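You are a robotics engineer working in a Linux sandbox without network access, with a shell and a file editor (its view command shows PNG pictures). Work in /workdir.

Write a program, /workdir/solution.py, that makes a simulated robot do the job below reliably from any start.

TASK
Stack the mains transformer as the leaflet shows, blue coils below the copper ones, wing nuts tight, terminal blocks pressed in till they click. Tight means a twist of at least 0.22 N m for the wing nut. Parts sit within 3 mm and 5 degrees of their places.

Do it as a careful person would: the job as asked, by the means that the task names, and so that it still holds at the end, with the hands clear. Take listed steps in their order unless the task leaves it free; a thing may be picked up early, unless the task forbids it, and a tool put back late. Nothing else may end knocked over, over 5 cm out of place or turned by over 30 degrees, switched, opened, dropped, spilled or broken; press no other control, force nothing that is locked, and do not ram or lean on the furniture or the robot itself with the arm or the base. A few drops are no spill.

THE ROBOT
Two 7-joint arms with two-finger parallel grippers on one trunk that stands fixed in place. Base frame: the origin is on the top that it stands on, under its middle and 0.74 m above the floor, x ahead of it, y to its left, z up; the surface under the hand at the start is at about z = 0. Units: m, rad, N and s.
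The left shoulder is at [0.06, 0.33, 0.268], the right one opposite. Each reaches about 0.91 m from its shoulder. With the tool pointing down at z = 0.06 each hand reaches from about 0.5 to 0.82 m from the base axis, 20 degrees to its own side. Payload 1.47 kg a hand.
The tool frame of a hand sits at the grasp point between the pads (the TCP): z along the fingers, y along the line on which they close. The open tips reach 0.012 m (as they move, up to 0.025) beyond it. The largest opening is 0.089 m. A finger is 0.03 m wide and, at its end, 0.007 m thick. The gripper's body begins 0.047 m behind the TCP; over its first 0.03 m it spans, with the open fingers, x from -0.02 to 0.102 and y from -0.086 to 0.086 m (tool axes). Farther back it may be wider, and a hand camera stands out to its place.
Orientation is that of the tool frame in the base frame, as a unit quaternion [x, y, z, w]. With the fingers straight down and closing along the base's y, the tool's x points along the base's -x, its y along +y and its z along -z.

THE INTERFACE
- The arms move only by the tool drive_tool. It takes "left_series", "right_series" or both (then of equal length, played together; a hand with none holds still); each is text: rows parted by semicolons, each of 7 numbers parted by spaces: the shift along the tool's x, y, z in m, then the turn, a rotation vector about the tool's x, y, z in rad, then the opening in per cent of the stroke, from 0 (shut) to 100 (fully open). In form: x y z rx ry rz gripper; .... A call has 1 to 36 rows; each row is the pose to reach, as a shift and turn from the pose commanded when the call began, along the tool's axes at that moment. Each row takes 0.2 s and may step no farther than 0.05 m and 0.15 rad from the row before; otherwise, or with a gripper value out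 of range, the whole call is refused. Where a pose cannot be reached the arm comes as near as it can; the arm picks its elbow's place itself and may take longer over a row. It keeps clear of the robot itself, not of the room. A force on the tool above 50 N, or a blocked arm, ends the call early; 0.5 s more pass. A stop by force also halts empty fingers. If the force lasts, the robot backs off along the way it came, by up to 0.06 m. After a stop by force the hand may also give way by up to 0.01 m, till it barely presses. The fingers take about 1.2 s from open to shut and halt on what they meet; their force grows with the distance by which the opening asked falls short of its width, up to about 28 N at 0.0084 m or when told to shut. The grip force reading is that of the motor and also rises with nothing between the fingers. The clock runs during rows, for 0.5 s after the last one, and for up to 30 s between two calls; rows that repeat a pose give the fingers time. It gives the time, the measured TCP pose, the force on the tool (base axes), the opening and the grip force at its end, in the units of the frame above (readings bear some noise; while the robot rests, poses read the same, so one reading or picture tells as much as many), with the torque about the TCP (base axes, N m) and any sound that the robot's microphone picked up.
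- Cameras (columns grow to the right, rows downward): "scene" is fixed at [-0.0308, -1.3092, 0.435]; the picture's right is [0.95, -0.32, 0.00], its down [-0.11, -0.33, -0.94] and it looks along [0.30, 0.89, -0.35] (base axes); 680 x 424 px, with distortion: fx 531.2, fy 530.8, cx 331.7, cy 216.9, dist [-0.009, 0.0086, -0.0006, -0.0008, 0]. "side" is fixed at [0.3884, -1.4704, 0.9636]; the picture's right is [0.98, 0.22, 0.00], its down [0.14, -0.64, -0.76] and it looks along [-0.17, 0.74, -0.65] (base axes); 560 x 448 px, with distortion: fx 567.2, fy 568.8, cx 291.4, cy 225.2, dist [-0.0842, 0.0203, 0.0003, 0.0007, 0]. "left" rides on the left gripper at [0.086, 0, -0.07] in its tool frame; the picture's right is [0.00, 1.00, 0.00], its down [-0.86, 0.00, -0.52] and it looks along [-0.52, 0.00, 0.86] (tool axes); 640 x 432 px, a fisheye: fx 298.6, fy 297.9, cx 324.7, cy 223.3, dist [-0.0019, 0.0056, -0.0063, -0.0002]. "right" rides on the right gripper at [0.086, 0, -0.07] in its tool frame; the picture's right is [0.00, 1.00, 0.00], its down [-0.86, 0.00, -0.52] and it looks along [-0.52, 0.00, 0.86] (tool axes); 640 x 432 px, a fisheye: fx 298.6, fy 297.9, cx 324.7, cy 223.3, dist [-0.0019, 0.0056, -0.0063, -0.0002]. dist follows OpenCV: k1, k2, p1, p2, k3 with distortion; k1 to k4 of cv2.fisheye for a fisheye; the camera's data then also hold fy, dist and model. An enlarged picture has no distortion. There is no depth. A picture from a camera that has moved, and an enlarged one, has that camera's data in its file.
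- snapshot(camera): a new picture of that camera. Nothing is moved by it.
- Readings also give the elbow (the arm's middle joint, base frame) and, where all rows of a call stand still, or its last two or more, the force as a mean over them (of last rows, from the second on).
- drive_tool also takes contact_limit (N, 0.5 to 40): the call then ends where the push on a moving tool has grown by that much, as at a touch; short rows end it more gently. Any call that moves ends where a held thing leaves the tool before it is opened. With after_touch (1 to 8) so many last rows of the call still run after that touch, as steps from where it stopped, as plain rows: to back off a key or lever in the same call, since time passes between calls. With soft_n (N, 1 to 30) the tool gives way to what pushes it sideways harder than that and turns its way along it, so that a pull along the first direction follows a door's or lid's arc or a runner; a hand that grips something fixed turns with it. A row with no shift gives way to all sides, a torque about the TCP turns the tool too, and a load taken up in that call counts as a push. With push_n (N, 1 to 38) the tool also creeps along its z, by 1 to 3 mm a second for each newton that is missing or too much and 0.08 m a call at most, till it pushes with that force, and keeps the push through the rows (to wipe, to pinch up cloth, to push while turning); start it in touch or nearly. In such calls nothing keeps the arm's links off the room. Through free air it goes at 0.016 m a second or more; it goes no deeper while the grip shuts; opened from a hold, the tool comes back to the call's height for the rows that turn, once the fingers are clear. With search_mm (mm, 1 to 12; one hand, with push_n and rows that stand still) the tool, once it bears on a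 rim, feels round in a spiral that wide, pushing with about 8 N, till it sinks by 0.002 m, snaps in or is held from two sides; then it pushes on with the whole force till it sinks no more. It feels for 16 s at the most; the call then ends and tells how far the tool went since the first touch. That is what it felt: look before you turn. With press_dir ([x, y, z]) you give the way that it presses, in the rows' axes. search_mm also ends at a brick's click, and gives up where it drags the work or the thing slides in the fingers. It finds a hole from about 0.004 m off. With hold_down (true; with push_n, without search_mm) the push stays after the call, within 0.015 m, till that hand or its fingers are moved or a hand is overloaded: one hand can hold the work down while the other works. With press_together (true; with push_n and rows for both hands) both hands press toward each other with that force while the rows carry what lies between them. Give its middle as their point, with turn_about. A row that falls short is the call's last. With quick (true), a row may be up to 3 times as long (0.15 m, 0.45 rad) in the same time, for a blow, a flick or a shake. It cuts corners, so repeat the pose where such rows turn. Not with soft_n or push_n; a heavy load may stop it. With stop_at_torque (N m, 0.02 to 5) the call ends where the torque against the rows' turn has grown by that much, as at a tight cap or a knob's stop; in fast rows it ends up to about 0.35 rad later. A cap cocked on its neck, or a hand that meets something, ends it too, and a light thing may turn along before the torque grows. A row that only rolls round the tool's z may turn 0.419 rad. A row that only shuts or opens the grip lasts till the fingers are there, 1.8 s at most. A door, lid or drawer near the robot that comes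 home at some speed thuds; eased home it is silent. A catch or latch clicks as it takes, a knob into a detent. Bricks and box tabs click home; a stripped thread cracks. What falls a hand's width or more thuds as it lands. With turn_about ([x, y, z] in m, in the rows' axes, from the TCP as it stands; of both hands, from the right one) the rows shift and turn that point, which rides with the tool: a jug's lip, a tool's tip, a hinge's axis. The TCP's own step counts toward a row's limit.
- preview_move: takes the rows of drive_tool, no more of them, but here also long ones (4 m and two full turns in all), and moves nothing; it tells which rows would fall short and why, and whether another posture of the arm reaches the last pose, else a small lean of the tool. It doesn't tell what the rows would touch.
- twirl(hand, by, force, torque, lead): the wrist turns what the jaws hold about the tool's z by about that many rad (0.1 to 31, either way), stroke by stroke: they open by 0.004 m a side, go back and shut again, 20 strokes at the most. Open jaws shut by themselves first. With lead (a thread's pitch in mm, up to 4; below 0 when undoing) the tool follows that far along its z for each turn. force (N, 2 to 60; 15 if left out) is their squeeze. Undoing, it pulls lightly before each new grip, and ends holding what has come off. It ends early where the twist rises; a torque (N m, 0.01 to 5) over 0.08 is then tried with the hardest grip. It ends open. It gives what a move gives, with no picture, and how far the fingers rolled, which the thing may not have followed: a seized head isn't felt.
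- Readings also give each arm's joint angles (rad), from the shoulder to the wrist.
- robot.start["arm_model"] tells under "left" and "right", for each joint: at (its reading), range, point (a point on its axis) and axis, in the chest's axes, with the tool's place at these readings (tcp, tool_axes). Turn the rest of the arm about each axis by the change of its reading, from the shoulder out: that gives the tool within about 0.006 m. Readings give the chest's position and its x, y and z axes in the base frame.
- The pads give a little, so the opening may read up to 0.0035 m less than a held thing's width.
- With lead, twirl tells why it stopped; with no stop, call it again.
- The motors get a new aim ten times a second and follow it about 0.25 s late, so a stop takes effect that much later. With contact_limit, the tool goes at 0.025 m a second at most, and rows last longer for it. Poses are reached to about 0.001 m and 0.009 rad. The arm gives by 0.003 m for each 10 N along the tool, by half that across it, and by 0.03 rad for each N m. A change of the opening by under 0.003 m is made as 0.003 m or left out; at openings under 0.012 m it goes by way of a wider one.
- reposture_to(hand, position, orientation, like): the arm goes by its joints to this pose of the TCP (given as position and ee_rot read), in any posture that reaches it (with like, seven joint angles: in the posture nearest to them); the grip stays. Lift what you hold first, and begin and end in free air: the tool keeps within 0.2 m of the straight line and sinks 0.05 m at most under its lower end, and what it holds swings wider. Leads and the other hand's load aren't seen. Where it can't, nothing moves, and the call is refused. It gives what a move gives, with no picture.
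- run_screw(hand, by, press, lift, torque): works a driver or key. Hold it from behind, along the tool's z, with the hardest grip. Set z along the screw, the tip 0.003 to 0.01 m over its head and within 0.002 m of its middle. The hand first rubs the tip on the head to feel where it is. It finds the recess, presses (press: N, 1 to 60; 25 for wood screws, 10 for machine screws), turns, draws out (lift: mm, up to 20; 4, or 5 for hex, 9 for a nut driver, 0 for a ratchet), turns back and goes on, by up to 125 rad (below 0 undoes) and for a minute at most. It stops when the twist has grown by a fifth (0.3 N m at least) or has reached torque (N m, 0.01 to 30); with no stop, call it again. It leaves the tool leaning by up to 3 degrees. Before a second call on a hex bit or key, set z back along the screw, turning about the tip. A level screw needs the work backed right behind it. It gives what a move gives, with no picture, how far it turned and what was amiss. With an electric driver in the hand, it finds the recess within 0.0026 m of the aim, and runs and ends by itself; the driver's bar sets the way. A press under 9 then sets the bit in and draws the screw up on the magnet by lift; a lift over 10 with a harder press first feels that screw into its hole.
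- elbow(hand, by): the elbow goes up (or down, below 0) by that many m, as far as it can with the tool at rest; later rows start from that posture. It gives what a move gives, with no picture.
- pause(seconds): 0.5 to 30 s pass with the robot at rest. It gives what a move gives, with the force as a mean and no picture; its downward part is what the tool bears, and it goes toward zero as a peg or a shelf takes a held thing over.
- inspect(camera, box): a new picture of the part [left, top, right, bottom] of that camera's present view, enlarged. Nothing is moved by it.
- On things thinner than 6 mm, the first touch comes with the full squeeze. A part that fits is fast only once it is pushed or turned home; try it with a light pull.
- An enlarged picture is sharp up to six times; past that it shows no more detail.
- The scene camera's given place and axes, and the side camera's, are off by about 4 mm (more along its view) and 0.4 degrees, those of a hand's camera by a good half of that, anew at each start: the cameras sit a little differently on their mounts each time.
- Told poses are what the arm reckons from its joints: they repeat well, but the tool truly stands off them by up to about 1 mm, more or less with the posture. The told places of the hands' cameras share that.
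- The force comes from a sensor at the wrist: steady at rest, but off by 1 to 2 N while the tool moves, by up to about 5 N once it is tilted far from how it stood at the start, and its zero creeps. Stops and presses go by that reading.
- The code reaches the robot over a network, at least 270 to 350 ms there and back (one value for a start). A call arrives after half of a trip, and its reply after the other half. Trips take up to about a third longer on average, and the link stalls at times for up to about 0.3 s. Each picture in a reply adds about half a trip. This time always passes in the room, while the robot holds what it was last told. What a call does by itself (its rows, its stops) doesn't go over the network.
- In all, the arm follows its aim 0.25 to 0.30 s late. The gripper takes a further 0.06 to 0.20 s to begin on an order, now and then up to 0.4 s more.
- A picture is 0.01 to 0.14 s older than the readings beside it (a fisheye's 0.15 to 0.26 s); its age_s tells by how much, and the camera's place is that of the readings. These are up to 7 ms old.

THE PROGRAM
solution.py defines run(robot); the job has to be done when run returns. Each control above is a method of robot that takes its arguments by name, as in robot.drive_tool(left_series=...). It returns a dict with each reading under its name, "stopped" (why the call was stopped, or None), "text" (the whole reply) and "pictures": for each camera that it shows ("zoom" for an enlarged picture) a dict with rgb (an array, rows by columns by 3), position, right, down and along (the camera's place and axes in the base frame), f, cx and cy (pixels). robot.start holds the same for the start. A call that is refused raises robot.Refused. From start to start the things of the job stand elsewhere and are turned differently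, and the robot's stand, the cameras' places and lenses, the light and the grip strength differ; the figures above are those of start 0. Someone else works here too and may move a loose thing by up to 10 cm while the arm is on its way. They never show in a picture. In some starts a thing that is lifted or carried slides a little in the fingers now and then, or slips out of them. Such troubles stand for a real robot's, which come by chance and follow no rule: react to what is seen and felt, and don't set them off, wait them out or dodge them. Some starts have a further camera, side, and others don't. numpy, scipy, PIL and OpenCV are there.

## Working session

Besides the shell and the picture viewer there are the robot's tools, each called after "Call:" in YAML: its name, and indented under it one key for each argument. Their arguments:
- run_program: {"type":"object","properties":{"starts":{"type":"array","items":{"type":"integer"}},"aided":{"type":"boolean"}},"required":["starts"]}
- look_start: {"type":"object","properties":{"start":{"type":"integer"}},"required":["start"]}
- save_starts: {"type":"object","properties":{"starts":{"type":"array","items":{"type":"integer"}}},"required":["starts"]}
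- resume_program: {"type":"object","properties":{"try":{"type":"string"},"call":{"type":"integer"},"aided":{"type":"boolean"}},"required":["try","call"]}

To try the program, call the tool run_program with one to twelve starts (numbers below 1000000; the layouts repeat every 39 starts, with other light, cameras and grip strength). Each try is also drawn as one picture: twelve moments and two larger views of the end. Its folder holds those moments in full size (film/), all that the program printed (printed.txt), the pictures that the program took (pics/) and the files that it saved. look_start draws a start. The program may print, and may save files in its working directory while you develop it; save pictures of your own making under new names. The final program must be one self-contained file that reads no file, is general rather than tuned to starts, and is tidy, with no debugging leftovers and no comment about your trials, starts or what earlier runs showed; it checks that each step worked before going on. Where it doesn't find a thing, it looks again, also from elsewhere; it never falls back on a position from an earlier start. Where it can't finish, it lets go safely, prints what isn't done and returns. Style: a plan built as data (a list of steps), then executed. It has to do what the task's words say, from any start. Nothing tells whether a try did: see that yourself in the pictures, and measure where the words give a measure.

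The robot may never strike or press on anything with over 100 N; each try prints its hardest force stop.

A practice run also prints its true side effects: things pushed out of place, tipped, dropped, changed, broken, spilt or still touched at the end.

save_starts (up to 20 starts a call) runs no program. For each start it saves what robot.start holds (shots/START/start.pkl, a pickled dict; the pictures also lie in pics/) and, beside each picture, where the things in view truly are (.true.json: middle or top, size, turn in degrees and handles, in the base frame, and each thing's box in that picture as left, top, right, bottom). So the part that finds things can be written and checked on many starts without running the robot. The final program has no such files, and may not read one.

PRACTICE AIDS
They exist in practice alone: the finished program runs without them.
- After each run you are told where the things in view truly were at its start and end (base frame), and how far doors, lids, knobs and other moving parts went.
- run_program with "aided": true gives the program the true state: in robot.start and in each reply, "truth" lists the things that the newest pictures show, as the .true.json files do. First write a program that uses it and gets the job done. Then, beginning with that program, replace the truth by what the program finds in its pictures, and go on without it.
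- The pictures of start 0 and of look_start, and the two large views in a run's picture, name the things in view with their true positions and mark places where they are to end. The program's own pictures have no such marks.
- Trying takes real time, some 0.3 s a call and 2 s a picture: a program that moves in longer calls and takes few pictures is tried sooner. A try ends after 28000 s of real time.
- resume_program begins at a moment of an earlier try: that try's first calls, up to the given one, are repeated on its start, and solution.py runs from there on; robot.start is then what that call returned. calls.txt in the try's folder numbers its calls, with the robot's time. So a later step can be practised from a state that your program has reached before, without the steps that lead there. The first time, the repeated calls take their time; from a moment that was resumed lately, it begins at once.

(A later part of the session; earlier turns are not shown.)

```bash
cd /workdir && cat src/c_vision.py
```

```text
# ---------------------------------------------------------------- pictures and model fitting

EDGE_FLOOR = 3.0                    # grey levels a pixel at which an edge counts by half
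ON_TOP = np.array([5 * MM, 5 * MM, 0.05 * MM, 0.001, 0.001, 0.2])
LOOSE = np.array([5 * MM, 5 * MM, 3 * MM, 0.2, 0.2, 0.2])
CORNERS = np.array(list(itertools.product((-1, 1), repeat=3)))
AS_GRIPPED = np.array([1 * MM, 0.4 * MM, 0.15 * MM, 0.008, 0.008, 0.008])
# How a load may have moved between the pads, the likeliest first: the spans to sweep, and the play then left.
SLIDES = [((0, 0, 12 * MM, 0, 0, 0), (0.3 * MM, 0.4 * MM, 2 * MM, 0.008, 0.008, 0.008)),
          ((9 * MM, 0, 12 * MM, 0, 0, 0), (2 * MM, 0.4 * MM, 2 * MM, 0.008, 0.008, 0.008)),
          ((12 * MM, 0, 12 * MM, 0, 0.36, 0), (2 * MM, 0.4 * MM, 2 * MM, 0.012, 0.08, 0.012))]
MOUNT_PLAY = np.array([2.5 * MM] * 3 + [0.004] * 3)


def sample(image, pixels):
    flat = pixels.reshape(-1, 2).astype(np.float32)
    padded = np.pad(flat, ((0, -len(flat) % 1024), (0, 0))).reshape(-1, 1024, 2)
    values = cv2.remap(image, padded, None, cv2.INTER_LINEAR)
    return values.reshape(-1, image.shape[2])[:len(flat)].reshape(*pixels.shape[:-1], -1)


def edge_field(image, blur):
    """Edge strength (0 to 1) times the cosine and sine of twice the edge's direction."""
    smooth = cv2.GaussianBlur(image, (0, 0), blur)
    gx, gy = (cv2.Sobel(smooth, cv2.CV_32F, *order) * (max(blur, 1.0) / 8) for order in ((1, 0), (0, 1)))
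    xx, yy, xy = (gx * gx).mean(2), (gy * gy).mean(2), (gx * gy).mean(2)
    return np.dstack([yy - xx, -2 * xy]) / (xx + yy + EDGE_FLOOR ** 2)[..., None]


def doubled(directions):
    x, y = directions[..., 0], directions[..., 1]
    return np.stack([x * x - y * y, 2 * x * y], -1)


def colour_match(image, colour):
    """How well white-balanced pixels fit a named colour, from 0 to 1."""
    red, green, blue = np.moveaxis(np.log(image + 4), -1, 0)
    warm, leafy = red - blue, green - (red + blue) / 2
    margin = {
        "red": lambda: np.minimum(red - green - 0.45, -leafy - 0.15),
        "blue": lambda: np.minimum(-warm - 0.6, blue - green - 0.35),
        "green": lambda: leafy - 0.3,
        "wood": lambda: np.minimum(warm - 0.25, leafy + 0.05),
        "brown": lambda: np.minimum(warm - 0.25, leafy + 0.12),
        "copper": lambda: np.maximum(np.minimum(0.35 - np.hypot(warm - 0.08, 2 * leafy), green - 4.75),
                                     np.minimum(warm - 1.0, leafy + 0.15)),
        "grey": lambda: 0.35 - np.hypot(warm, 2 * leafy),
    }[colour]()
    return np.clip(0.5 + margin / 0.2, 0, 1)


class Picture:
    """A picture of a hand's camera. The hand holds the correction of the camera's mount."""

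    def __init__(self, data, hand):
        self.data, self.hand = data, hand
        self.tool, self.opening = hand.pose, hand.opening
        self.image = data["rgb"].astype(np.float32)
        axes = Rotation.from_matrix(np.stack([data["right"], data["down"], data["along"]], 1)).as_matrix()
        self.told_mount = inverse(self.tool) @ make_pose(axes, data["position"])
        self.cache = {}

    @property
    def camera(self):
        return self.tool @ self.hand.mount_error @ self.told_mount

    def project(self, points):
        data = self.data
        local = to_local(self.camera, points)
        if data.get("model") == "fisheye":
            off_axis = np.maximum(np.hypot(local[..., 0], local[..., 1]), 1e-9)
            angle = np.minimum(np.arctan2(off_axis, local[..., 2]), 1.3)
            scale = angle * np.polyval([*data["dist"][::-1], 1], angle ** 2) / off_axis
        else:
            scale = 1 / np.maximum(local[..., 2], 1e-3)
        return local[..., :2] * scale[..., None] * (data["f"], data.get("fy", data["f"])) + (data["cx"], data["cy"])

    def inside(self, pixels):
        height, width = self.image.shape[:2]
        within = (pixels > 3).all(-1) & (pixels < (width - 4, height - 4)).all(-1)
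        if self.data.get("model") == "fisheye":
            within &= np.linalg.norm(pixels - (self.data["cx"], self.data["cy"]), axis=-1) < self.data["f"]
        return within

    def footprint(self):
        """The part of the bench (x, y from and to) that the picture shows well."""
        ticks = np.arange(-0.4, 0.41, 0.02)
        points = np.array(list(itertools.product(ticks, ticks, [0.0]))) + self.camera[:3, 3] * (1, 1, 0)
        steep = unit(self.camera[:3, 3] - points)[:, 2] > 0.74
        points = points[self.inside(self.project(points)) & steep, :2]
        return np.concatenate([points.min(0, initial=9), points.max(0, initial=-9)])

    def pixel_size(self, point):
        return np.linalg.norm(point - self.camera[:3, 3]) / self.data["f"]

    def directions(self, points, tangents):
        pixels = self.project(points)
        return pixels, unit(self.project(points + 1e-4 * tangents) - pixels)

    def filtered(self, function, blur):
        blur = 0.7 * 1.5 ** max(0, round(math.log(max(blur, 0.7) / 0.7, 1.5)))
        if (function, blur) not in self.cache:
            self.cache[function, blur] = function(self.image, blur)
        return self.cache[function, blur]

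    def balanced(self, pixels, blur=0.0):
        """Colours at the pixels, with the cast of the picture's grey parts taken out."""
        if "cast" not in self.cache:
            colours = self.image[::4, ::4].reshape(-1, 3) + 1
            grey = colours[(colours.max(1) < 1.35 * colours.min(1)) & (colours.min(1) > 40)]
            self.cache["cast"] = np.median(grey / grey.mean(1, keepdims=True), 0) if len(grey) > 500 else 1
        image = self.filtered(blurred, blur) if blur else self.image
        return (sample(image, pixels) / self.cache["cast"]).astype(np.float32)

    def unhidden(self, points, others):
        eye = self.camera[:3, 3]
        sights = unit(points - eye)
        free = self.inside(self.project(points))
        free &= ~hidden_by(hand_solids(self.opening), to_local(self.tool, eye), to_local(self.tool, points), -0.8 * MM)
        for thing in others:
            pose = self.tool @ self.hand.in_hand if thing is self.hand.load else thing.pose
            offset = pose[:3, 3] - eye
            near = free & (offset @ offset - (sights @ offset) ** 2 < (thing.shape.radius + 2 * MM) ** 2)
            if near.any():
                free[near] = ~hidden_by(thing.shape.solids, to_local(pose, eye), to_local(pose, points[near]), -0.8 * MM)
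        return free

    def shows(self, thing, others):
        """Whether the thing is in plain view, and not far off."""
        points = to_world(thing.pose, thing.shape.edges[:, :3])
        steep = unit(self.camera[:3, 3] - thing.pose[:3, 3])[2] > 0.74
        return steep and self.unhidden(points, [other for other in others if other.shape.edges.size]).mean() > 0.7

    def explained(self, things):
        """A mask of the pixels that the hand and the things take up; of a board, only its rim."""
        mask = np.zeros(self.image.shape[:2], np.uint8)
        grid = np.array(list(itertools.product((-1, -0.5, 0, 0.5, 1), repeat=3)))
        solids = [(hand_solids(self.opening), self.tool)]
        for thing in things:
            if thing.kind == "board":
                rim = self.project(to_world(thing.pose, thing.shape.edges[:, :3]))
                for column, row in np.clip(rim, -99, 999).astype(int).tolist():
                    cv2.circle(mask, (column, row), 3, 1, -1)
            elif thing.kind not in ("pedestal", "blocks"):
                solids.append((thing.shape.solids, thing.pose))
        for solid, pose in [(solid, pose) for group, pose in solids for solid in group]:
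            points = to_world(pose, solid[:3] + grid * (solid[3:6] + 2 * MM))
            points = points[(points[:, 2] > -5 * MM) & (points[:, 2] < self.camera[2, 3] - 0.02)]
            if len(points):
                cv2.fillConvexPoly(mask, cv2.convexHull(np.clip(self.project(points), -999, 1999).astype(np.int32)), 1)
        return mask[..., None].astype(np.float32)

    def off_known_edges(self, things, width):
        """A mask that leaves out the edges of the things."""
        mask = np.ones(self.image.shape[:2], np.uint8)
        for thing in things:
            edges = self.visible_edges(thing.shape, thing.pose, [other for other in things if other is not thing])
            strokes = [self.project(to_world(thing.pose, edges[:, :3] + ahead * edges[:, 3:])) for ahead in (-width, width)]
            cv2.polylines(mask, np.stack(strokes, 1).astype(np.int32), False, 0,
                          max(1, round(width / self.pixel_size(thing.pose[:3, 3]))))
        return mask[..., None].astype(np.float32)

    def visible_edges(self, shape, pose, others):
        eye = to_local(pose, self.camera[:3, 3])
        edges = shape.outline(eye)
        edges = edges[~hidden_by(shape.solids, eye, edges[:, :3], 0.45 * MM)]
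        return edges[self.unhidden(to_world(pose, edges[:, :3]), others)]


def blurred(image, blur):
    return cv2.GaussianBlur(image, (0, 0), blur)


def nearest_edges(picture, points, tangents, reach):
    """For each model sample: the edge found across it, the way across, and whether there is one."""
    pixels, along = picture.directions(points, tangents)
    across = along[:, ::-1] * (-1, 1)
    span = max(1.5, reach / picture.pixel_size(points.mean(0)))
    step = max(0.5, span / 8)
    offsets = np.arange(-math.ceil(span / step) - 2, math.ceil(span / step) + 3) * step
    grid = (pixels[:, None, None] + offsets[:, None, None] * across[:, None, None]
            + np.arange(-2, 3)[:, None] * max(1.0, step) * along[:, None, None])
    profile = sample(picture.filtered(blurred, step), grid).mean(2)
    slope = np.sqrt(((profile[:, 2:] - profile[:, :-2]) ** 2).mean(2))
    before, peak, after = slope[:, :-2], slope[:, 1:-1], slope[:, 2:]
    offsets = offsets[2:-2]
    merit = ((peak >= before) & (peak > after)) * peak / (peak + 12) * np.exp(-0.7 * (offsets / span) ** 2)
    best = (np.arange(len(points)), merit.argmax(1))
    fine = 0.5 * (before - after)[best] / np.minimum((before - 2 * peak + after)[best], -1e-6)
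    found = (merit[best] > 0) & (peak[best] > 2.0)
    return pixels + across * (offsets[best[1]] + step * np.clip(fine, -1, 1))[:, None], across, found


def edge_equations(picture, shape, pose, others, reach):
    """Distances (m) from the model's edges to the seen ones, their points, and their gradients."""
    edges = picture.visible_edges(shape, pose, others)
    if len(edges) < 6:
        return np.zeros(0), np.zeros((0, 3)), np.zeros((0, 3))
    points = to_world(pose, edges[:, :3])
    seen, across, found = nearest_edges(picture, points, edges[:, 3:] @ pose[:3, :3].T, reach)
    pixels = picture.project(points)
    gradient = np.stack([((picture.project(points + 1e-5 * e) - pixels) * across).sum(1) for e in np.eye(3)], 1) / 1e-5
    scale = np.linalg.norm(gradient, axis=1)
    return (((seen - pixels) * across).sum(1) / scale)[found], points[found], (gradient / scale[:, None])[found]


def twist_rows(frame, points, gradient):
    local = gradient @ frame[:3, :3]
    return np.hstack([local, np.cross(to_local(frame, points), local)])


def refine(shape, pose, pictures, others, play=ON_TOP, axes=np.eye(3), reach=2 * MM, calibrate=False):
    """Moves the model onto the pictures' edges, within play along axes; may fit the mount too."""
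    start = make_pose(axes, pose[:3, 3])
    hand = pictures[0].hand
    play = np.concatenate([play, MOUNT_PLAY if calibrate else np.full(6, 1e-9)])
    twist = np.concatenate([np.zeros(6), to_twist(hand.mount_error) if calibrate else np.zeros(6)])
    body = inverse(start) @ pose
    for stage in np.repeat(np.geomspace(reach, min(reach, 0.45 * MM), 4), 2):
        normal, pull = np.diag(play ** -2.0), -twist * play ** -2.0
        for picture in pictures:
            miss, points, gradient = edge_equations(picture, shape, pose, others, stage)
            rows = np.hstack([twist_rows(make_pose(axes, pose[:3, 3]), points, gradient),
                              -twist_rows(picture.tool, points, gradient)])
            noise = max(stage / 3, 0.4 * picture.pixel_size(pose[:3, 3]))
            weights = 0.25 / (noise ** 2 + miss ** 2)
            normal += rows.T @ (rows * weights[:, None])
            pull += rows.T @ (miss * weights)
        twist += play * np.linalg.solve(normal * np.outer(play, play), pull * play)
        pose = start @ from_twist(twist[:6]) @ body
        if calibrate:
            hand.mount_error = from_twist(twist[6:])
    return pose


def wrong_marks(shape, pose, picture, others):
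    """For each mark in plain view, whether it is as green as the middle of its face and should not be, or the reverse."""
    marks = np.array(shape.marks).reshape(-1, 4)
    points, middles = to_world(pose, marks[:, :3] * MM), to_world(pose, marks[:, :3] * (0, MM, MM))
    facing = (unit(middles - pose[:3, 3]) * unit(picture.camera[:3, 3] - points)).sum(1) > 0.35
    at_mark, at_middle = np.log(picture.balanced(picture.project(np.array([points, middles]))) + 4) @ (-0.5, 1, -0.5)
    return ((at_mark > 0.55 * at_middle) != marks[:, 3])[facing & picture.unhidden(points, others)]


def support(shape, pose, pictures, others):
    """How much of the model's visible outline the pictures bear out; about 1 for a good fit."""
    votes, faults = [], []
    for picture in pictures:
        faults += list(wrong_marks(shape, pose, picture, others)) if shape.marks else []
        edges = picture.visible_edges(shape, pose, others)
        if len(edges):
            pixels, along = picture.directions(to_world(pose, edges[:, :3]), edges[:, 3:] @ pose[:3, :3].T)
            strengths = picture.filtered(edge_field, 0.2 * MM / picture.pixel_size(pose[:3, 3]))
            votes += list((sample(strengths, pixels) * doubled(along)).sum(1))
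    return float(np.sum(votes) / max(len(votes), 30) / shape.crisp - 0.4 * np.sum(faults) / max(len(faults), 4))


def sweep(shape, pose, pictures, others, spans, step, axes=np.eye(3)):
    """The best pose on a grid that runs over spans (three shifts, three turns) along axes."""
    steps = [step] * 3 + [min(1.2 * step / shape.radius, 0.12)] * 3
    ticks = [np.arange(-round(span / s), round(span / s) + 1) * s for span, s in zip(spans, steps)]
    shifts = np.array(list(itertools.product(*ticks[:3]))) @ axes.T
    best = (-1.0, pose)
    for angles in itertools.product(*ticks[3:]):
        turned = make_pose(Rotation.from_rotvec(axes @ angles).as_matrix() @ pose[:3, :3], pose[:3, 3])
        total, count = np.zeros(len(shifts)), 0
        for picture in pictures:
            edges = picture.visible_edges(shape, turned, others)
            edges = edges[::1 + len(edges) // 150]
            if len(edges):
                points = to_world(turned, edges[:, :3])
                along = picture.directions(points, edges[:, 3:] @ turned[:3, :3].T)[1]
                strengths = picture.filtered(edge_field, 0.4 * step / picture.pixel_size(pose[:3, 3]))
                total += (sample(strengths, picture.project(points + shifts[:, None])) * doubled(along)).sum((1, 2))
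                count += len(edges)
        scores = total / max(count, 30)
        if scores.max() > best[0]:
            best = (scores.max(), shift(*shifts[scores.argmax()]) @ turned)
    return best[1]


def fit_mount(thing, pictures, others):
    """Fits the thing and the camera's mount together, starting from where each view alone puts the thing."""
    shape, hand, rows, sides = thing.shape, pictures[0].hand, [np.eye(6)[2:] * [[9], [0.1], [0.1], [0.1]]], [np.zeros(4)]
    hand.mount_error = np.eye(4)
    for picture in pictures:
        pose = sweep(shape, thing.pose, [picture], others, (16 * MM, 16 * MM, 0, 0, 0, 0.04), 2 * MM)
        pose = refine(shape, pose, [picture], others, reach=3 * MM)
        if support(shape, pose, [picture], others) > 0.5:
            sight = unit(pose[:3, 3] - picture.camera[:3, 3])
            across = np.eye(3) - np.outer(sight, sight)
            rows.append(across @ np.hstack([np.eye(3), -picture.tool[:3, :3]]))
            sides.append(across @ (pose - thing.pose)[:3, 3])
    shifts = np.linalg.lstsq(np.vstack(rows), np.concatenate(sides), rcond=None)[0]
    hand.mount_error = shift(*shifts[3:])
    return refine(shape, shift(*shifts[:2]) @ thing.pose, pictures, others, reach=4 * MM, calibrate=True)


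def axes_along(closing, way):
    """Axes with z along way, and y as near to the closing axis as can be."""
    across = unit(np.cross(closing, way))
    return np.stack([across, np.cross(way, across), way], 1)


def fit_load(shape, gripped, picture, others):
    """The pose of a part between the fingers, its support, and whether it has slid. One picture tells
    its distance poorly, so that is left as it was gripped unless a slide fits plainly better."""
    closing, sight = picture.tool[:3, Y], unit(gripped[:3, 3] - picture.camera[:3, 3])
    held = refine(shape, gripped, [picture], others, AS_GRIPPED, axes_along(closing, sight), reach=1.5 * MM)
    best, axes = (held, support(shape, held, [picture], others), False), axes_along(closing, way_up(picture.tool))
    for spans, play in SLIDES:
        if best[1] < 0.95:
            pose = sweep(shape, gripped, [picture], others, spans, 1.1 * MM, axes)
            pose = refine(shape, pose, [picture], others, np.array(play), axes, reach=1.5 * MM)
            score = support(shape, pose, [picture], others)
            best = (pose, score, True) if score > best[1] + 0.13 else best
    return best


def face_colour(shape, lying, pose, pictures, others):
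    """How well the colour of the thing's upper face fits."""
    points = to_world(pose @ inverse(lying.pose), np.c_[lying.face, np.full(len(lying.face), lying.level)])
    votes = [vote for picture in pictures for vote in
             colour_match(picture.balanced(picture.project(points)), shape.colour)[picture.unhidden(points, others)]]
    return float(np.mean(votes)) if votes else 0.0


def cast_edges(shape, pose, sight):
    """The edges that show along the line of sight: their points and directions in the base's axes."""
    eye = to_local(pose, pose[:3, 3] - sight)
    edges = shape.outline(eye)
    edges = edges[~hidden_by(shape.solids, eye, edges[:, :3], 0.45 * MM)]
    return to_world(pose, edges[:, :3]), edges[:, 3:] @ pose[:3, :3].T


def kernel_of(points, tangents, face, cell, half):
    """Edges and points of the thing's own colour, all in a plane, as a correlation kernel."""
    kernel = np.zeros((2 * half + 1, 2 * half + 1, 3), np.float32)
    columns, rows = np.rint(points / cell + half).astype(int).T
    np.add.at(kernel[..., :2], (rows, columns), doubled(unit(tangents)) / len(rows))
    columns, rows = np.rint(face / cell + half).astype(int).T
    np.add.at(kernel[..., 2], (rows, columns), 0.5 / len(rows))
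    return kernel


def face_template(shape, lying, heading, cell):
    points, tangents = cast_edges(shape, turn(Z, heading) @ lying.pose, np.array([0, 1e-3, -5]))
    level = (abs(points[:, 2] - lying.level) < 2.5 * MM) & (abs(tangents[:, 2]) < 0.5)
    half = math.ceil(np.linalg.norm(points[level, :2], axis=1).max() / cell) + 1
    return kernel_of(points[level, :2], tangents[level, :2], lying.face @ turn(Z, heading)[:2, :2].T, cell, half)


def layers_of(picture, plane, colour, trusted):
    """The picture laid out on a plane: the edges, where they are trusted, and the lack of the colour."""
    pixels = picture.project(plane)
    middle = plane[len(plane) // 2, plane.shape[1] // 2]
    blur = 0.4 * np.linalg.norm(plane[0, 1] - plane[0, 0]) / picture.pixel_size(middle)
    view = blurred(picture.balanced(pixels, blur * (blur > 1)), 0.5)
    layers = np.dstack([edge_field(view, 1.0) * sample(trusted, pixels), colour_match(view, colour) - 1])
    return np.where(picture.inside(pixels)[..., None], layers, (0, 0, -1)).astype(np.float32)


def detect(kind, lying, floor, picture, area, others, count):
    """Likely poses of a kind lying on a floor, from its upper face; area is x, y from and to."""
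    shape = SHAPES[kind]
    cell = float(np.clip(shape.radius / 25, 1.4 * MM, 3 * MM))
    margin = shape.radius + 2 * cell
    xs, ys = (np.arange(area[k] - margin, area[k + 2] + margin, cell) for k in (X, Y))
    plane = np.dstack([*np.meshgrid(xs, ys), np.full((len(ys), len(xs)), floor + lying.level)])
    layers = layers_of(picture, plane, shape.colour, 1 - picture.explained(others))
    best, headings = np.full(plane.shape[:2], -1.0), np.zeros(plane.shape[:2])
    for heading in np.arange(0, lying.period + 1e-6, min(2.2 * cell / shape.radius, 0.2)):
        kernel = face_template(shape, lying, heading, cell)
        scores = np.pad(cv2.matchTemplate(layers, kernel, cv2.TM_CCORR), len(kernel) // 2, constant_values=-1)
        headings[scores > best] = heading
        best = np.maximum(best, scores)
    best[(plane[..., :2] < area[:2]).any(2) | (plane[..., :2] > area[2:]).any(2)] = -1
    poses = []
    while len(poses) < count and best.max() > 0.15:
        peak = np.unravel_index(best.argmax(), best.shape)
        best[np.linalg.norm(plane - plane[peak], axis=2) < max(0.012, 0.3 * shape.radius)] = -1
        pose = shift(*plane[peak][:2], floor) @ turn(Z, headings[peak]) @ lying.pose
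        if all(distance_to(t.shape.solids, to_local(t.pose, pose[:3, 3])) > -1 * MM for t in others):
            poses.append(pose)
    return poses


@functools.cache
def all_tips(kind, spacing):
    """Turns that tip a kind in all ways that look different, its rests first."""
    shape, ups = SHAPES[kind], np.zeros((0, 3))
    turns = np.array(shape.alike + shape.similar * bool(shape.marks))[:, :3, :3]
    rests = [(lying.pose[2, :3], 0.1) for lying in shape.rests]
    for up, apart in rests + [(up, spacing) for up in unit(np.random.default_rng(0).normal(size=(2000, 3)))]:
        if (turns @ up @ ups.T).max(initial=0) < math.cos(apart):
            ups = np.vstack([ups, up])
    return [tipped_up(np.eye(4), up) for up in ups]


def body_template(shape, pose, sight, cell, half):
    """The whole thing, cast along the line of sight on the level of its middle."""
    cast = np.vstack([np.eye(2), -sight[:2] / sight[2]])
    points, tangents = cast_edges(shape, pose, sight)
    inner = (shape.solids[:, None, :3] + 0.6 * CORNERS * shape.solids[:, None, 3:6]).reshape(-1, 3)
    return kernel_of(points @ cast, tangents @ cast, to_world(pose, inner) @ cast, cell, half)


def search(kind, pictures, middle, spans, others, grain=1.0):
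    """Likely poses of a kind that may lie any way at all, within spans of a point; the best come first."""
    shape = SHAPES[kind]
    cell = grain * float(np.clip(shape.radius / 22, 1.3 * MM, 2.6 * MM))
    sights = [middle - picture.camera[:3, 3] for picture in pictures]
    half = math.ceil(shape.radius / cell / abs(unit(np.array(sights))[:, Z]).min()) + 1
    reach = math.ceil(spans[X] / cell)
    size = fft.next_fast_len(2 * (half + reach) + 1, True)
    ticks = (np.arange(size) - half - reach) * cell
    levels = np.arange(max(middle[Z] - spans[Z], 3 * MM), middle[Z] + spans[Z], 3.5 * cell)
    planes = np.stack(np.meshgrid(middle[X] + ticks, middle[Y] + ticks, levels), -1).transpose(2, 0, 1, 3)
    places = planes[:, half:half + 2 * reach + 1, half:half + 2 * reach + 1]
    gaps = np.array([places[..., Z], *(distance_to(t.shape.solids, to_local(t.pose, places)) for t in others)])
    bearers = [True, *(thing.kind not in ("robot", "leaflet") for thing in others)]
    borne = (gaps[bearers].min(0) < min(shape.radius, 55 * MM)) & (gaps.min(0) > -2 * cell)
    planes, places, borne = (each[borne.any((1, 2))] for each in (planes, places, borne))
    spectra = []
    for picture in pictures:
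        trusted = picture.off_known_edges(others, 2.5 * cell)
        spectra.append([layers_of(picture, plane, shape.colour, trusted)
                        * picture.unhidden(plane.reshape(-1, 3), others).reshape(size, size, 1) for plane in planes])
    spectra = fft.rfft2(np.concatenate(spectra, -1).transpose(0, 3, 1, 2))
    turns = [turn(Z, heading) @ tip for tip in all_tips(kind, 0.24 * grain ** 2)
             for heading in np.arange(0, 2 * math.pi, 2.5 * cell / shape.radius)]
    best, which = np.full(borne.shape, -1.0, np.float32), np.zeros(borne.shape, int)
    for k, pose in enumerate(turns):
        kernels = np.dstack([body_template(shape, pose, sight, cell, half) for sight in sights])
        product = np.einsum("lcyx,cyx->lyx", spectra, fft.rfft2(kernels.transpose(2, 0, 1), (size, size)).conj())
        scores = fft.irfft2(product, (size, size))[:, :2 * reach + 1, :2 * reach + 1] / len(pictures)
        better = (scores > best) & borne
        best[better], which[better] = scores[better], k
    while best.max() > 0:
        peak = np.unravel_index(best.argmax(), best.shape)
        best[np.linalg.norm(places - places[peak], axis=-1) < spans[X] / 6] = -1
        yield shift(*places[peak]) @ turns[which[peak]]
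```

```bash
cd /workdir && cat src/d_arm.py src/e_bench.py
```

```text
# ---------------------------------------------------------------- arms and hands

STROKE, EMPTY = 0.0887, 1.2 * MM
ROW_SHIFT, ROW_TURN, ROWS_A_CALL = 0.045, 0.135, 36
JOINT_MARGIN, WRIST = 0.08, 0.25     # the wrist lies about that far behind the TCP
FAR = 30 * MM


def polar(poses, base):
    """Radius and bearing from an arm's base, height, bearing less heading, and lean."""
    x, y = poses[..., 0, 3] - base[0], poses[..., 1, 3] - base[1]
    bearing = np.arctan2(y, x)
    twist = wrapped(bearing - heading_of(poses))
    return np.stack([np.hypot(x, y), bearing, poses[..., 2, 3], twist, lean_of(poses)], -1)


def heading_of(poses):
    return np.arctan2(poses[..., 0, 1], -poses[..., 1, 1])


def lean_of(poses):
    return np.arctan2(poses[..., 2, 0], -poses[..., 2, 2])


def from_polar(place, base):
    radius, bearing, height, twist, lean = place
    position = (base[0] + radius * math.cos(bearing), base[1] + radius * math.sin(bearing), height)
    return tool_pose(position, bearing - twist, lean)


class Arm:
    """The joints of one arm, to judge beforehand which poses it reaches in comfort."""

    def __init__(self, model, chest):
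        axes, points = np.array(model["axis"]) @ chest[:3, :3].T, to_world(chest, np.array(model["point"]))
        self.at, self.base, self.hand_side = np.array(model["at"]), points[0], round(axes[0, 2])
        self.low, self.high = (np.array(model["range"]) + (JOINT_MARGIN, -JOINT_MARGIN)).T
        self.tool = chest @ make_pose(np.transpose(model["tool_axes"]), model["tcp"])
        self.axes, self.points = np.c_[axes, np.zeros(7)], np.c_[points, np.ones(7)]
        self.screws = np.zeros((7, 4, 4))
        self.screws[:, :3, :3] = np.cross(np.eye(3), axes[:, None])
        self.screws[:, :3, 3] = np.cross(points, axes)

    def forward(self, joints):
        """Tool poses, and each joint's axis and a point on it."""
        frames, axes, points = np.tile(np.eye(4), (len(joints), 1, 1)), [], []
        for k, screw in enumerate(self.screws):
            axes.append(frames[:, :3] @ self.axes[k])
            points.append(frames[:, :3] @ self.points[k])
            angle = (joints[:, k] - self.at[k])[:, None, None]
            frames = frames @ (np.eye(4) + np.sin(angle) * screw + (1 - np.cos(angle)) * (screw @ screw))
        return frames @ self.tool, np.stack(axes, 1), np.stack(points, 1)

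    def solve(self, poses):
        """Joint angles for the poses, and a cost that grows near the limits (inf: out of reach)."""
        place = polar(poses @ shift(z=-WRIST), self.base)
        joints = np.tile([0.0, 0.2, 0.0, 2.0, 0.0, 1.0, 0.0], (len(poses), 1))
        joints[:, 0], joints[:, 6] = self.hand_side * place[:, 1], self.hand_side * place[:, 3]
        freedom = np.array([1, 1, 0.25, 1, 1, 1, 1])
        for _ in range(24):
            tools, axes, points = self.forward(joints)
            turns = Rotation.from_matrix(poses[:, :3, :3] @ tools[:, :3, :3].swapaxes(1, 2)).as_rotvec()
            miss = np.c_[poses[:, :3, 3] - tools[:, :3, 3], 0.3 * turns]
            rates = np.dstack([np.cross(axes, tools[:, None, :3, 3] - points), 0.3 * axes]) * freedom[:, None]
            step = (rates @ np.linalg.solve(rates.swapaxes(1, 2) @ rates + 2e-4 * np.eye(6), miss[..., None]))[..., 0]
            step /= np.maximum(1, abs(step).max(1, keepdims=True) / 0.35)
            joints = np.clip(joints + step * freedom, self.low, self.high)
        room = np.minimum(joints - self.low, self.high - joints).min(1)
        stretch = np.linalg.norm(points[:, 5] - self.base, axis=1)
        cost = (0.6 * np.clip(1 - room / 0.3, 0, 1) + np.clip((stretch - 0.6) / 0.04, 0, 2)
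                + 0.3 * abs(joints[:, 2]) + 0.2 * joints[:, 4] ** 2 + 0.03 * joints[:, 6] ** 2)
        return joints, np.where((np.linalg.norm(miss, axis=1) < 1.5 * MM) & (stretch < 0.643), cost, np.inf)

    def link_balls(self, joints):
        """Balls (x, y, z, radius) round the wrist and forearm."""
        points = self.forward(joints)[2]
        shares = np.array([0.0, 0.25, 0.5])[:, None]
        middles = points[:, None, 5] * (1 - shares) + points[:, None, 3] * shares
        return np.dstack([middles, np.full(middles.shape[:2], (0.085, 0.07, 0.075))])


def tip_balls(opening):
    """Balls (x, y, z, radius) that fill the finger tips, in the tool frame."""
    y, tip = opening / 2 / MM, tip_reach(opening) / MM
    half = [(x, y + out, tip - 1.2, 1.2) for x in (-14.3, -7, 0, 7, 14.3) for out in (1.2, 5.8)]
    half += [(x, y + 3.5, tip - back, 3.5) for x in (-12, -4, 4, 12) for back in (6, 13)]
    return np.vstack([half, np.multiply(half, (1, -1, 1, 1))]) * MM


def hand_balls(opening):
    """Balls that fill fingers, body and camera."""
    y, tip = opening / 2 / MM, tip_reach(opening) / MM
    half = [(x, y + 3.5, tip - back, 3.5) for x in (-12, 12) for back in (22, 31, 40)]
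    half += [(x, y + 7, tip - back, 7) for x in (-4, 4) for back in (21, 32, 43)]
    half += [(x, y + out, tip - back, 13) for x in (-3, 3) for out, back in ((12, 53), (24, 65), (36, 79))]
    half += [(x, y, -53, 6) for x in (-15.5, -5, 5, 15.5) for y in (4, 12, 21, 31)]
    half += [(0, 11, -68, 20), (0, 32, -68, 20), (0, 26, -95, 28), (0, 15, -140, 40),
             (-42, 10, -105, 16), (-42, 10, -122, 16)]
    middle = [(93, 0, -83, 25), (50, 0, -122, 12), (64, 0, -112, 12), (78, 0, -103, 12),
              (0, 0, -190, 54), (0, 0, -255, 78)]
    return np.vstack([tip_balls(opening), np.vstack([half, np.multiply(half, (1, -1, 1, 1)), middle]) * MM])


def load_balls(shape):
    """Balls that fill a carried part, in its own frame."""
    radius = max(shape.half_sizes.min(), 7 * MM)
    ticks = [np.linspace(-1, 1, math.ceil(half / radius)) * max(half - radius, 0) for half in shape.half_sizes]
    return np.array([(*middle, 1.3 * radius) for middle in itertools.product(*ticks)])


def moved_balls(poses, balls):
    middles = balls[..., :3] @ poses[..., :3, :3].swapaxes(-1, -2) + poses[..., None, :3, 3]
    return np.concatenate([middles, np.broadcast_to(balls[..., 3:], (*middles.shape[:-1], 1))], -1)


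def clearance(balls, things, above=-np.inf, below=np.inf):
    """The least distance, up to FAR, of each set of balls from the solids whose tops lie in a range."""
    gaps = np.full(balls.shape[:-1], FAR)
    for thing in things:
        solids = thing.shape.solids
        tops = to_world(thing.pose, solids[:, :3])[:, 2] + solids[:, 3:6] @ abs(thing.pose[2, :3])
        solids = solids[(tops > above) & (tops <= below)]
        if len(solids):
            local = to_local(thing.pose, balls[..., :3])
            reach = balls[..., 3:] + FAR
            near = ((local > (solids[:, :3] - solids[:, 3:6]).min(0) - reach)
                    & (local < (solids[:, :3] + solids[:, 3:6]).max(0) + reach)).all(-1)
            gaps[near] = np.minimum(gaps[near], distance_to(solids, local[near]) - balls[near][:, 3])
    return gaps.min(-1)


def between(start, end, shift_step=ROW_SHIFT, turn_step=ROW_TURN):
    """Evenly spaced poses after start up to end."""
    twist = to_twist(inverse(start) @ end)
    count = max(1, math.ceil(np.linalg.norm(twist[:3]) / shift_step - 1e-6),
                math.ceil(np.linalg.norm(twist[3:]) / turn_step - 1e-6))
    return [start @ from_twist(twist * k / count) for k in range(1, count + 1)]


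class Hand:
    """One arm with its gripper and camera.

    Rows count from the commanded pose, which the robot does not tell and reaches with some
    scatter. It is kept as aim: the sum of the rows, drawn toward the readings.
    """

    def __init__(self, robot, name):
        self.robot, self.name = robot, name
        start = robot.start
        self.arm = Arm(start["arm_model"][name], make_pose(np.transpose(start["chest axes"]), start["chest position"]))
        self.mount_error, self.calibrated = np.eye(4), False
        self.load, self.heard = None, ""
        self.gripped = self.in_hand = np.eye(4)     # the load in the tool frame: as gripped, as last seen
        self.read(start)
        self.asked = self.opening
        self.lens = Picture(start["pictures"][name], self)

    def read(self, reply, aim=None, trust=0.35):
        self.pose = make_pose(Rotation.from_quat(reply[self.name + "_ee_rot"]).as_matrix(),
                              reply[self.name + "_position"])
        self.aim = self.pose if aim is None else aim @ from_twist(trust * to_twist(inverse(aim) @ self.pose))
        self.opening = reply[self.name + "_opening"]
        self.joints = np.array(reply[self.name + "_joint angles"])
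        self.force = np.array(reply[self.name + "_ft_force"])
        self.torque = np.array(reply[self.name + "_wrist_torque"])
        self.heard += str(reply.get("heard", ""))
        if self.load:
            self.load.pose = self.pose @ self.in_hand

    @property
    def clicked(self):
        """Whether a push fit has been heard to go home, and not to come out again."""
        return max(self.heard.rfind("snap"), self.heard.rfind("click")) > self.heard.rfind("pop")

    def series(self, poses):
        share = float(np.clip(100 * self.asked / STROKE, 0, 100))
        rows = np.array([to_twist(inverse(self.aim) @ pose) for pose in poses])
        for before, row in zip(rows, rows[1:]):
            if np.linalg.norm(row[3:] - before[3:]) > math.pi:
                row[3:] -= 2 * math.pi * unit(row[3:])
        return {self.name + "_series": ";".join(" ".join(f"{v:.5f}" for v in (*row, share)) for row in rows)}

    def drive(self, rows, trust=0.35, **options):
        """Plays the poses as rows, and tells why the robot stopped early, if it did."""
        reply = self.robot.drive_tool(**self.series(rows), **options)
        short = any("out of reach" in key for key in reply)
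        self.read(reply, None if short or reply["stopped"] or "push_n" in options else rows[-1], trust)
        if self.load and self.opening < EMPTY:
            raise Lost(f"the {self.load.kind} slipped from the fingers")
        if self.load and "left the tool" in str(reply["stopped"]):
            for _ in range(2):
                self.set_fingers(0)
            raise Blocked(f"the {self.load.kind} has shifted in the fingers")
        if short:
            raise OutOfReach(f"the {self.name} arm fell short")
        return reply["stopped"]

    def follow(self, poses):
        """Moves through free air along the poses."""
        rows = [row for a, b in zip([self.aim, *poses], poses) for row in between(a, b)]
        while rows:
            rows = between(self.aim, rows[0])[:-1] + rows + rows[-1:] * (len(rows) < ROWS_A_CALL)
            way = [self.aim, *rows[:ROWS_A_CALL]]
            if self.drive(way[1:], 0.35 if len(rows) < 5 else 0.8):
                reached = np.argmin([np.linalg.norm(row - self.pose) for row in way])
                self.drive(between(self.aim, way[max(reached - 2, 0)]))
                raise Blocked(f"the {self.name} arm met something on its way")
            rows = rows[ROWS_A_CALL:]

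    def lower(self, pose, limit, step, way=UP):
        """Comes straight down to the pose until the push grows by limit; tells how far short of it that was."""
        height = (self.aim - pose)[:3, 3] @ way
        top = raised(pose, height, way)
        rows = between(self.aim, top, 1 * MM, 0.02) + between(top, pose, max(step, height / 24))
        stopped = self.drive(rows[-ROWS_A_CALL:], 0.1, contact_limit=limit)
        short = (self.pose - pose)[:3, 3] @ way
        if stopped and gap_between(self.pose, raised(pose, short, way)) < 1.5 * MM:
            self.aim = raised(pose, short, way)
        return short

    def sink(self, pose, limit, step):
        """Lowers again after each touch, for as long as that gains ground."""
        before, short = np.inf, self.lower(pose, limit, step)
        while 1.5 * MM < short < before - 0.6 * MM:
            before, short = short, self.lower(pose, limit, step)
        return short

    def rise(self, height):
        self.follow([raised(self.aim, height)])

    def lift_elbow(self):
        """Long moves let the elbow drift to one side, where the joints soon reach their stops."""
        if abs(self.joints[2]) > 0.7:
            with contextlib.suppress(self.robot.Refused):
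                self.read(self.robot.elbow(hand=self.name, by=0.2), self.aim, 0.0)

    def roll(self, axis, angle, step, descent=0.0, **options):
        """Turns clockwise about the upright through the point axis, sinking by descent."""
        shares = np.linspace(0, 1, 1 + min(math.ceil(abs(angle) / step), ROWS_A_CALL))[1:]
        return self.drive([shift(*axis[:2], -descent * share) @ turn(Z, -angle * share) @ shift(*-axis[:2]) @ self.aim
                           for share in shares], **options)

    def arc_to(self, end, bulge):
        """Poses that swing the wrist round the arm's base. For a wide turn the tool hangs straight
        on the way, since turning it while it leans can wind the wrist up against its stops."""
        ends = np.array([tool_pose(pose[:3, 3], heading_of(pose), lean_of(pose)) for pose in (self.pose, end)])
        first, last = polar(ends @ shift(z=-WRIST), self.arm.base)
        first[2], last[2] = ends[:, 2, 3]
        if abs(first[3]) > 2 and first[3] * self.arm.hand_side * self.joints[6] < 0:
            first[3] -= math.copysign(2 * math.pi, first[3])
        corners = np.array([first[3:], (first[3], 0), (last[3], 0), last[3:]])
        corners = corners if abs(last - first)[3] > 0.7 else corners[[0, -1]]
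        turned = np.cumsum(np.r_[0, abs(np.diff(corners, axis=0)).max(1) + 1e-6])
        change = abs(last - first)
        shares = np.linspace(0, 1, 2 + int(max(change[0] / 0.03, change[1] * max(first[0], last[0]) / 0.03,
                                               turned[-1] / 0.12)))
        places = first + shares[:, None] * (last - first)
        places[:, 0] += bulge * np.sin(math.pi * shares) ** 0.5
        places[:, 3:] = np.transpose([np.interp(shares * turned[-1], turned, column) for column in corners.T])
        poses = np.array([from_polar(place, self.arm.base) for place in places]) @ shift(z=WRIST)
        poses[:, 2, 3] = places[:, 2]
        return poses

    def would_reach(self, poses):
        poses = poses[::-1][::1 + len(poses) // ROWS_A_CALL][::-1]
        return "fall short" not in self.robot.preview_move(**self.series(poses))["text"]

    def set_fingers(self, opening):
        self.asked = min(opening, STROKE)
        self.drive([self.aim] * 2, 0.0)

    def snapshot(self):
        return Picture(self.robot.snapshot(camera=self.name)["pictures"][self.name], self)

    def zoom(self, point, size):
        """An enlarged picture that spans size at the point."""
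        point = to_world(self.lens.tool @ inverse(self.pose), point)
        height, width = self.lens.image.shape[:2]
        half = int(np.clip(size / 2 / self.lens.pixel_size(point), 45, 170))
        column, row = np.clip(self.lens.project(point), half, (width - half, height - half)).astype(int).tolist()
        box_asked = [column - half, row - half, column + half, row + half]
        return Picture(self.robot.inspect(camera=self.name, box=box_asked)["pictures"]["zoom"], self)

    def balls(self):
        """Balls round the hand and what it carries, in the tool frame."""
        own = hand_balls(max(self.opening, self.asked))
        return np.vstack([own, moved_balls(self.in_hand, load_balls(self.load.shape))]) if self.load else own


# ---------------------------------------------------------------- what lies on the bench

# For each kind: how many there are, and the height (mm) of what it is laid out on.
KIT = {"board": (1, 0), "bar": (1, 12), "spacer": (4, 17), "blue coil": (2, 0), "copper coil": (2, 0),
       "sleeve": (2, 10), "washer": (2, 18), "yoke": (1, 0), "terminal": (2, 0), "nut": (2, 0)}
LANDMARKS = ("bar", "spacer", "blue coil")
BENCH_HALF_WIDTH = 0.56
FOUND_SUPPORT, FOUND_COLOUR = 0.4, 0.45


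def overlap(one, other):
    return np.concatenate([np.maximum(one[:2], other[:2]), np.minimum(one[2:], other[2:])])


def square_about(pose, half):
    return np.concatenate([pose[:2, 3] - half, pose[:2, 3] + half])


def distinct(things):
    """The things by falling score, less those that lie within a better one."""
    kept = []
    for thing in sorted(things, key=lambda thing: -thing.score):
        if all(gap_between(thing.pose, other.pose) > min(thing.shape.radius, 20 * MM) for other in kept):
            kept.append(thing)
    return kept


class Bench:
    """The things that have been found, and where."""

    def __init__(self):
        self.things = [Thing("robot", np.eye(4))]
        self.fitted = {}        # the parts that are in place, with their seats
        self.room = Thing("room", np.eye(4))
        self.area = np.array([-0.05, -1.05, 0.7, 0.7])

    def of_kind(self, kind):
        return [thing for thing in self.things if thing.kind == kind]

    def loose(self, kind):
        return [thing for thing in self.of_kind(kind) if thing not in self.fitted]

    def besides(self, *left_out):
        return [thing for thing in self.things if thing not in left_out]

    def covers(self, pose):
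        return (pose[:2, 3] > self.area[:2]).all() and (pose[:2, 3] < self.area[2:]).all()

    def obstacles(self, hand, *left_out):
        return self.besides(*left_out) + [self.room, Thing("parked arm", shift(hand.arm.base[0], -hand.arm.base[1]))]

    def floor_under(self, point):
        """The height of the highest low top of a holder under the point."""
        column = np.array([(point[0], point[1], z) for z in np.arange(40, -1, -1) * MM])
        gaps = np.min([distance_to(thing.shape.solids, to_local(thing.pose, column))
                       for thing in self.things if not thing.shape.grips], 0)
        return float(column[gaps < 0.5 * MM, 2].max(initial=0.0))

    def judged(self, kind, pose, picture):
        pose = refine(SHAPES[kind], pose, [picture], self.things, reach=3 * MM)
        return Thing(kind, pose, support(SHAPES[kind], pose, [picture], self.things))

    def candidates(self, kind, lying, floor, picture, area):
        """Things of the kind that the picture bears out, lying on the floor or on a holder above it."""
        shape, eye = SHAPES[kind], picture.camera[:3, 3]
        for pose in detect(kind, lying, floor, picture, area, self.things, 8):
            rise = self.floor_under(pose[:3, 3]) if shape.grips and not floor else 0
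            pose = shift(*(eye - pose[:3, 3]) * rise / (eye[2] - pose[2, 3])) @ pose
            if face_colour(shape, lying, pose, [picture], self.things) > FOUND_COLOUR / 2:
                thing = self.judged(kind, pose, picture)
                if thing.score > FOUND_SUPPORT and face_colour(shape, lying, thing.pose, [picture],
                                                               self.things) > FOUND_COLOUR:
                    yield thing

    def find(self, kind, count, pictures, area, ways):
        """The likeliest things of the kind; ways are pairs of a rest and a floor."""
        found = []
        for picture in pictures if count else []:
            seen = overlap(overlap(area, picture.footprint()), picture.camera[1, 3] + np.array([-9, -0.22, 9, 0.22]))
            if min(seen[2:] - seen[:2]) > 0.02:
                found += [thing for way in ways for thing in self.candidates(kind, *way, picture, seen)]
        found = distinct(found)[:count + 4]
        for thing in found:
            views = [self.judged(kind, thing.pose, picture).score for picture in pictures
                     if picture.shows(thing, self.things)]
            thing.score = float(np.mean([thing.score, *views]))
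        return [thing for thing in distinct(found)[:count] if thing.score > FOUND_SUPPORT]

    def weighed(self, kind, pose, pictures, play):
        """The thing, fitted to the pictures; it scores less where it would be hidden or inside other things."""
        shape = SHAPES[kind]
        pose = refine(shape, pose, pictures, self.things, play, reach=4 * MM)
        points = to_world(pose, shape.edges[:, :3])
        inside = np.min([points[:, Z], *(distance_to(t.shape.solids, to_local(t.pose, points)) for t in self.things)], 0)
        shown, in_all = (sum(len(picture.visible_edges(shape, pose, others)) for picture in pictures)
                         for others in (self.things, []))
        return Thing(kind, pose, support(shape, pose, pictures, self.things) * min(2.5 * shown / (in_all + 1), 1)
                     - 2 * np.mean(inside < -2.5 * MM))

    def guesses(self, kind, near, pictures):
        """Poses into which a thing may have fallen or been moved from the pose near, the likeliest first."""
        middle = np.array([*near[:2, 3], 0.08])
        found = itertools.islice(search(kind, pictures, middle, (0.15, 0.15, 0.08), self.things, 1.5), 8)
        things = [self.weighed(kind, pose, pictures, LOOSE) for pose in found]
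        below = max((self.weighed(kind, raised(near, -drop), pictures, LOOSE)
                     for drop in np.arange(0, max(near[2, 3], MM), 6 * MM)), key=lambda each: each.score)
        for thing in (below, *things[:1]):
            thing.score += 0.25
        return [thing.pose for thing in distinct([below, *things])[:4]]

    def locate(self, kind, guess, pictures):
        """The best fit of a thing that may lie any way at all, near the guess."""
        def best_of(poses):
            return max((self.weighed(kind, pose, pictures, LOOSE) for pose in poses), key=lambda each: each.score)

        shape = SHAPES[kind]
        thing = best_of([guess, *itertools.islice(search(kind, pictures, guess[:3, 3], [24 * MM] * 3, self.things), 4)])
        levers = np.r_[1, 1, 1, np.hypot(np.roll(shape.half_sizes, 1), np.roll(shape.half_sizes, 2))]
        for nudge in np.random.default_rng(0).normal(size=(40, 6)) * 3 * MM / levers:
            if thing.score < 0.9:
                thing = max(thing, best_of([thing.pose @ from_twist(nudge)]), key=lambda each: each.score)
        thing = best_of([thing.pose @ other for other in (np.eye(4), *shape.similar)])
        floor = floor_of(shape, thing.pose)
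        flat = self.weighed(kind, levelled(shape, thing.pose, floor), pictures, ON_TOP)
        if flat.score < thing.score - 0.04:
            return thing
        known = self.floor_under(flat.pose[:3, 3])
        return replace(flat, pose=levelled(shape, flat.pose, known if abs(floor - known) < 3 * MM else floor))

    def find_core(self, pictures):
        self.things += self.find("core", 1, pictures, self.area, [(SHAPES["core"].rests[0], 0.0)])
        if not self.of_kind("core"):
            return False
        middle = self.of_kind("core")[0].pose[1, 3]
        self.room.pose = shift(y=middle)
        self.area[1::2] = middle - BENCH_HALF_WIDTH, middle + BENCH_HALF_WIDTH
        shape = SHAPES["leaflet"]
        near = [picture for picture in pictures if abs(picture.camera[1, 3] - middle) < 0.45]
        pose = sweep(shape, shift(0.54, middle) @ shape.rests[0].pose, near, [], (0.06, 0.25, 0, 0, 0, 0.14), 6 * MM)
        self.things.append(Thing("leaflet", refine(shape, pose, near, [], ON_TOP, reach=8 * MM)))
        return True

    def find_kit(self, kinds, pictures):
        """Looks for what is missing of the kinds, as they are laid out; tells whether all are there now."""
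        for kind in kinds:
            shape, (count, floor) = SHAPES[kind], KIT[kind]
            for thing in self.find(kind, count - len(self.of_kind(kind)), pictures, self.area,
                                   [(shape.rests[0], floor * MM)]):
                self.things.append(thing)
                if shape.holder:
                    self.things.append(Thing(shape.holder, raised(thing.pose, -thing.pose[2, 3])))
            for board in self.of_kind("board"):
                if sum(side * np.sign(to_local(board.pose, thing.pose[:3, 3])[Y])
                       for name, side in (("sleeve", 1), ("washer", -1)) for thing in self.of_kind(name)) < 0:
                    board.pose = board.pose @ turn(Z, math.pi)
        return all(len(self.of_kind(kind)) == KIT[kind][0] for kind in kinds)

    def free_spots(self, thing, near):
        """Bare places on the bench for the thing, spread out, the best first."""
        xs, ys = np.arange(0.14, 0.52, 0.02), np.arange(self.area[1] + 0.1, self.area[3] - 0.1, 0.02)
        points = np.array(list(itertools.product(xs, ys, [5 * MM])))
        room = np.min([distance_to(t.shape.solids, to_local(t.pose, points)) for t in self.besides(thing)], 0)
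        room -= thing.shape.radius
        cost = np.linalg.norm(points[:, :2] - near, axis=1) + 5 * np.clip(0.06 - room, 0, None)
        cost[room < 15 * MM] = np.inf
        while np.isfinite(cost.min()):
            best = points[cost.argmin()]
            cost[np.linalg.norm(points - best, axis=1) < 0.09] = np.inf
            yield shift(best[0], best[1])
```

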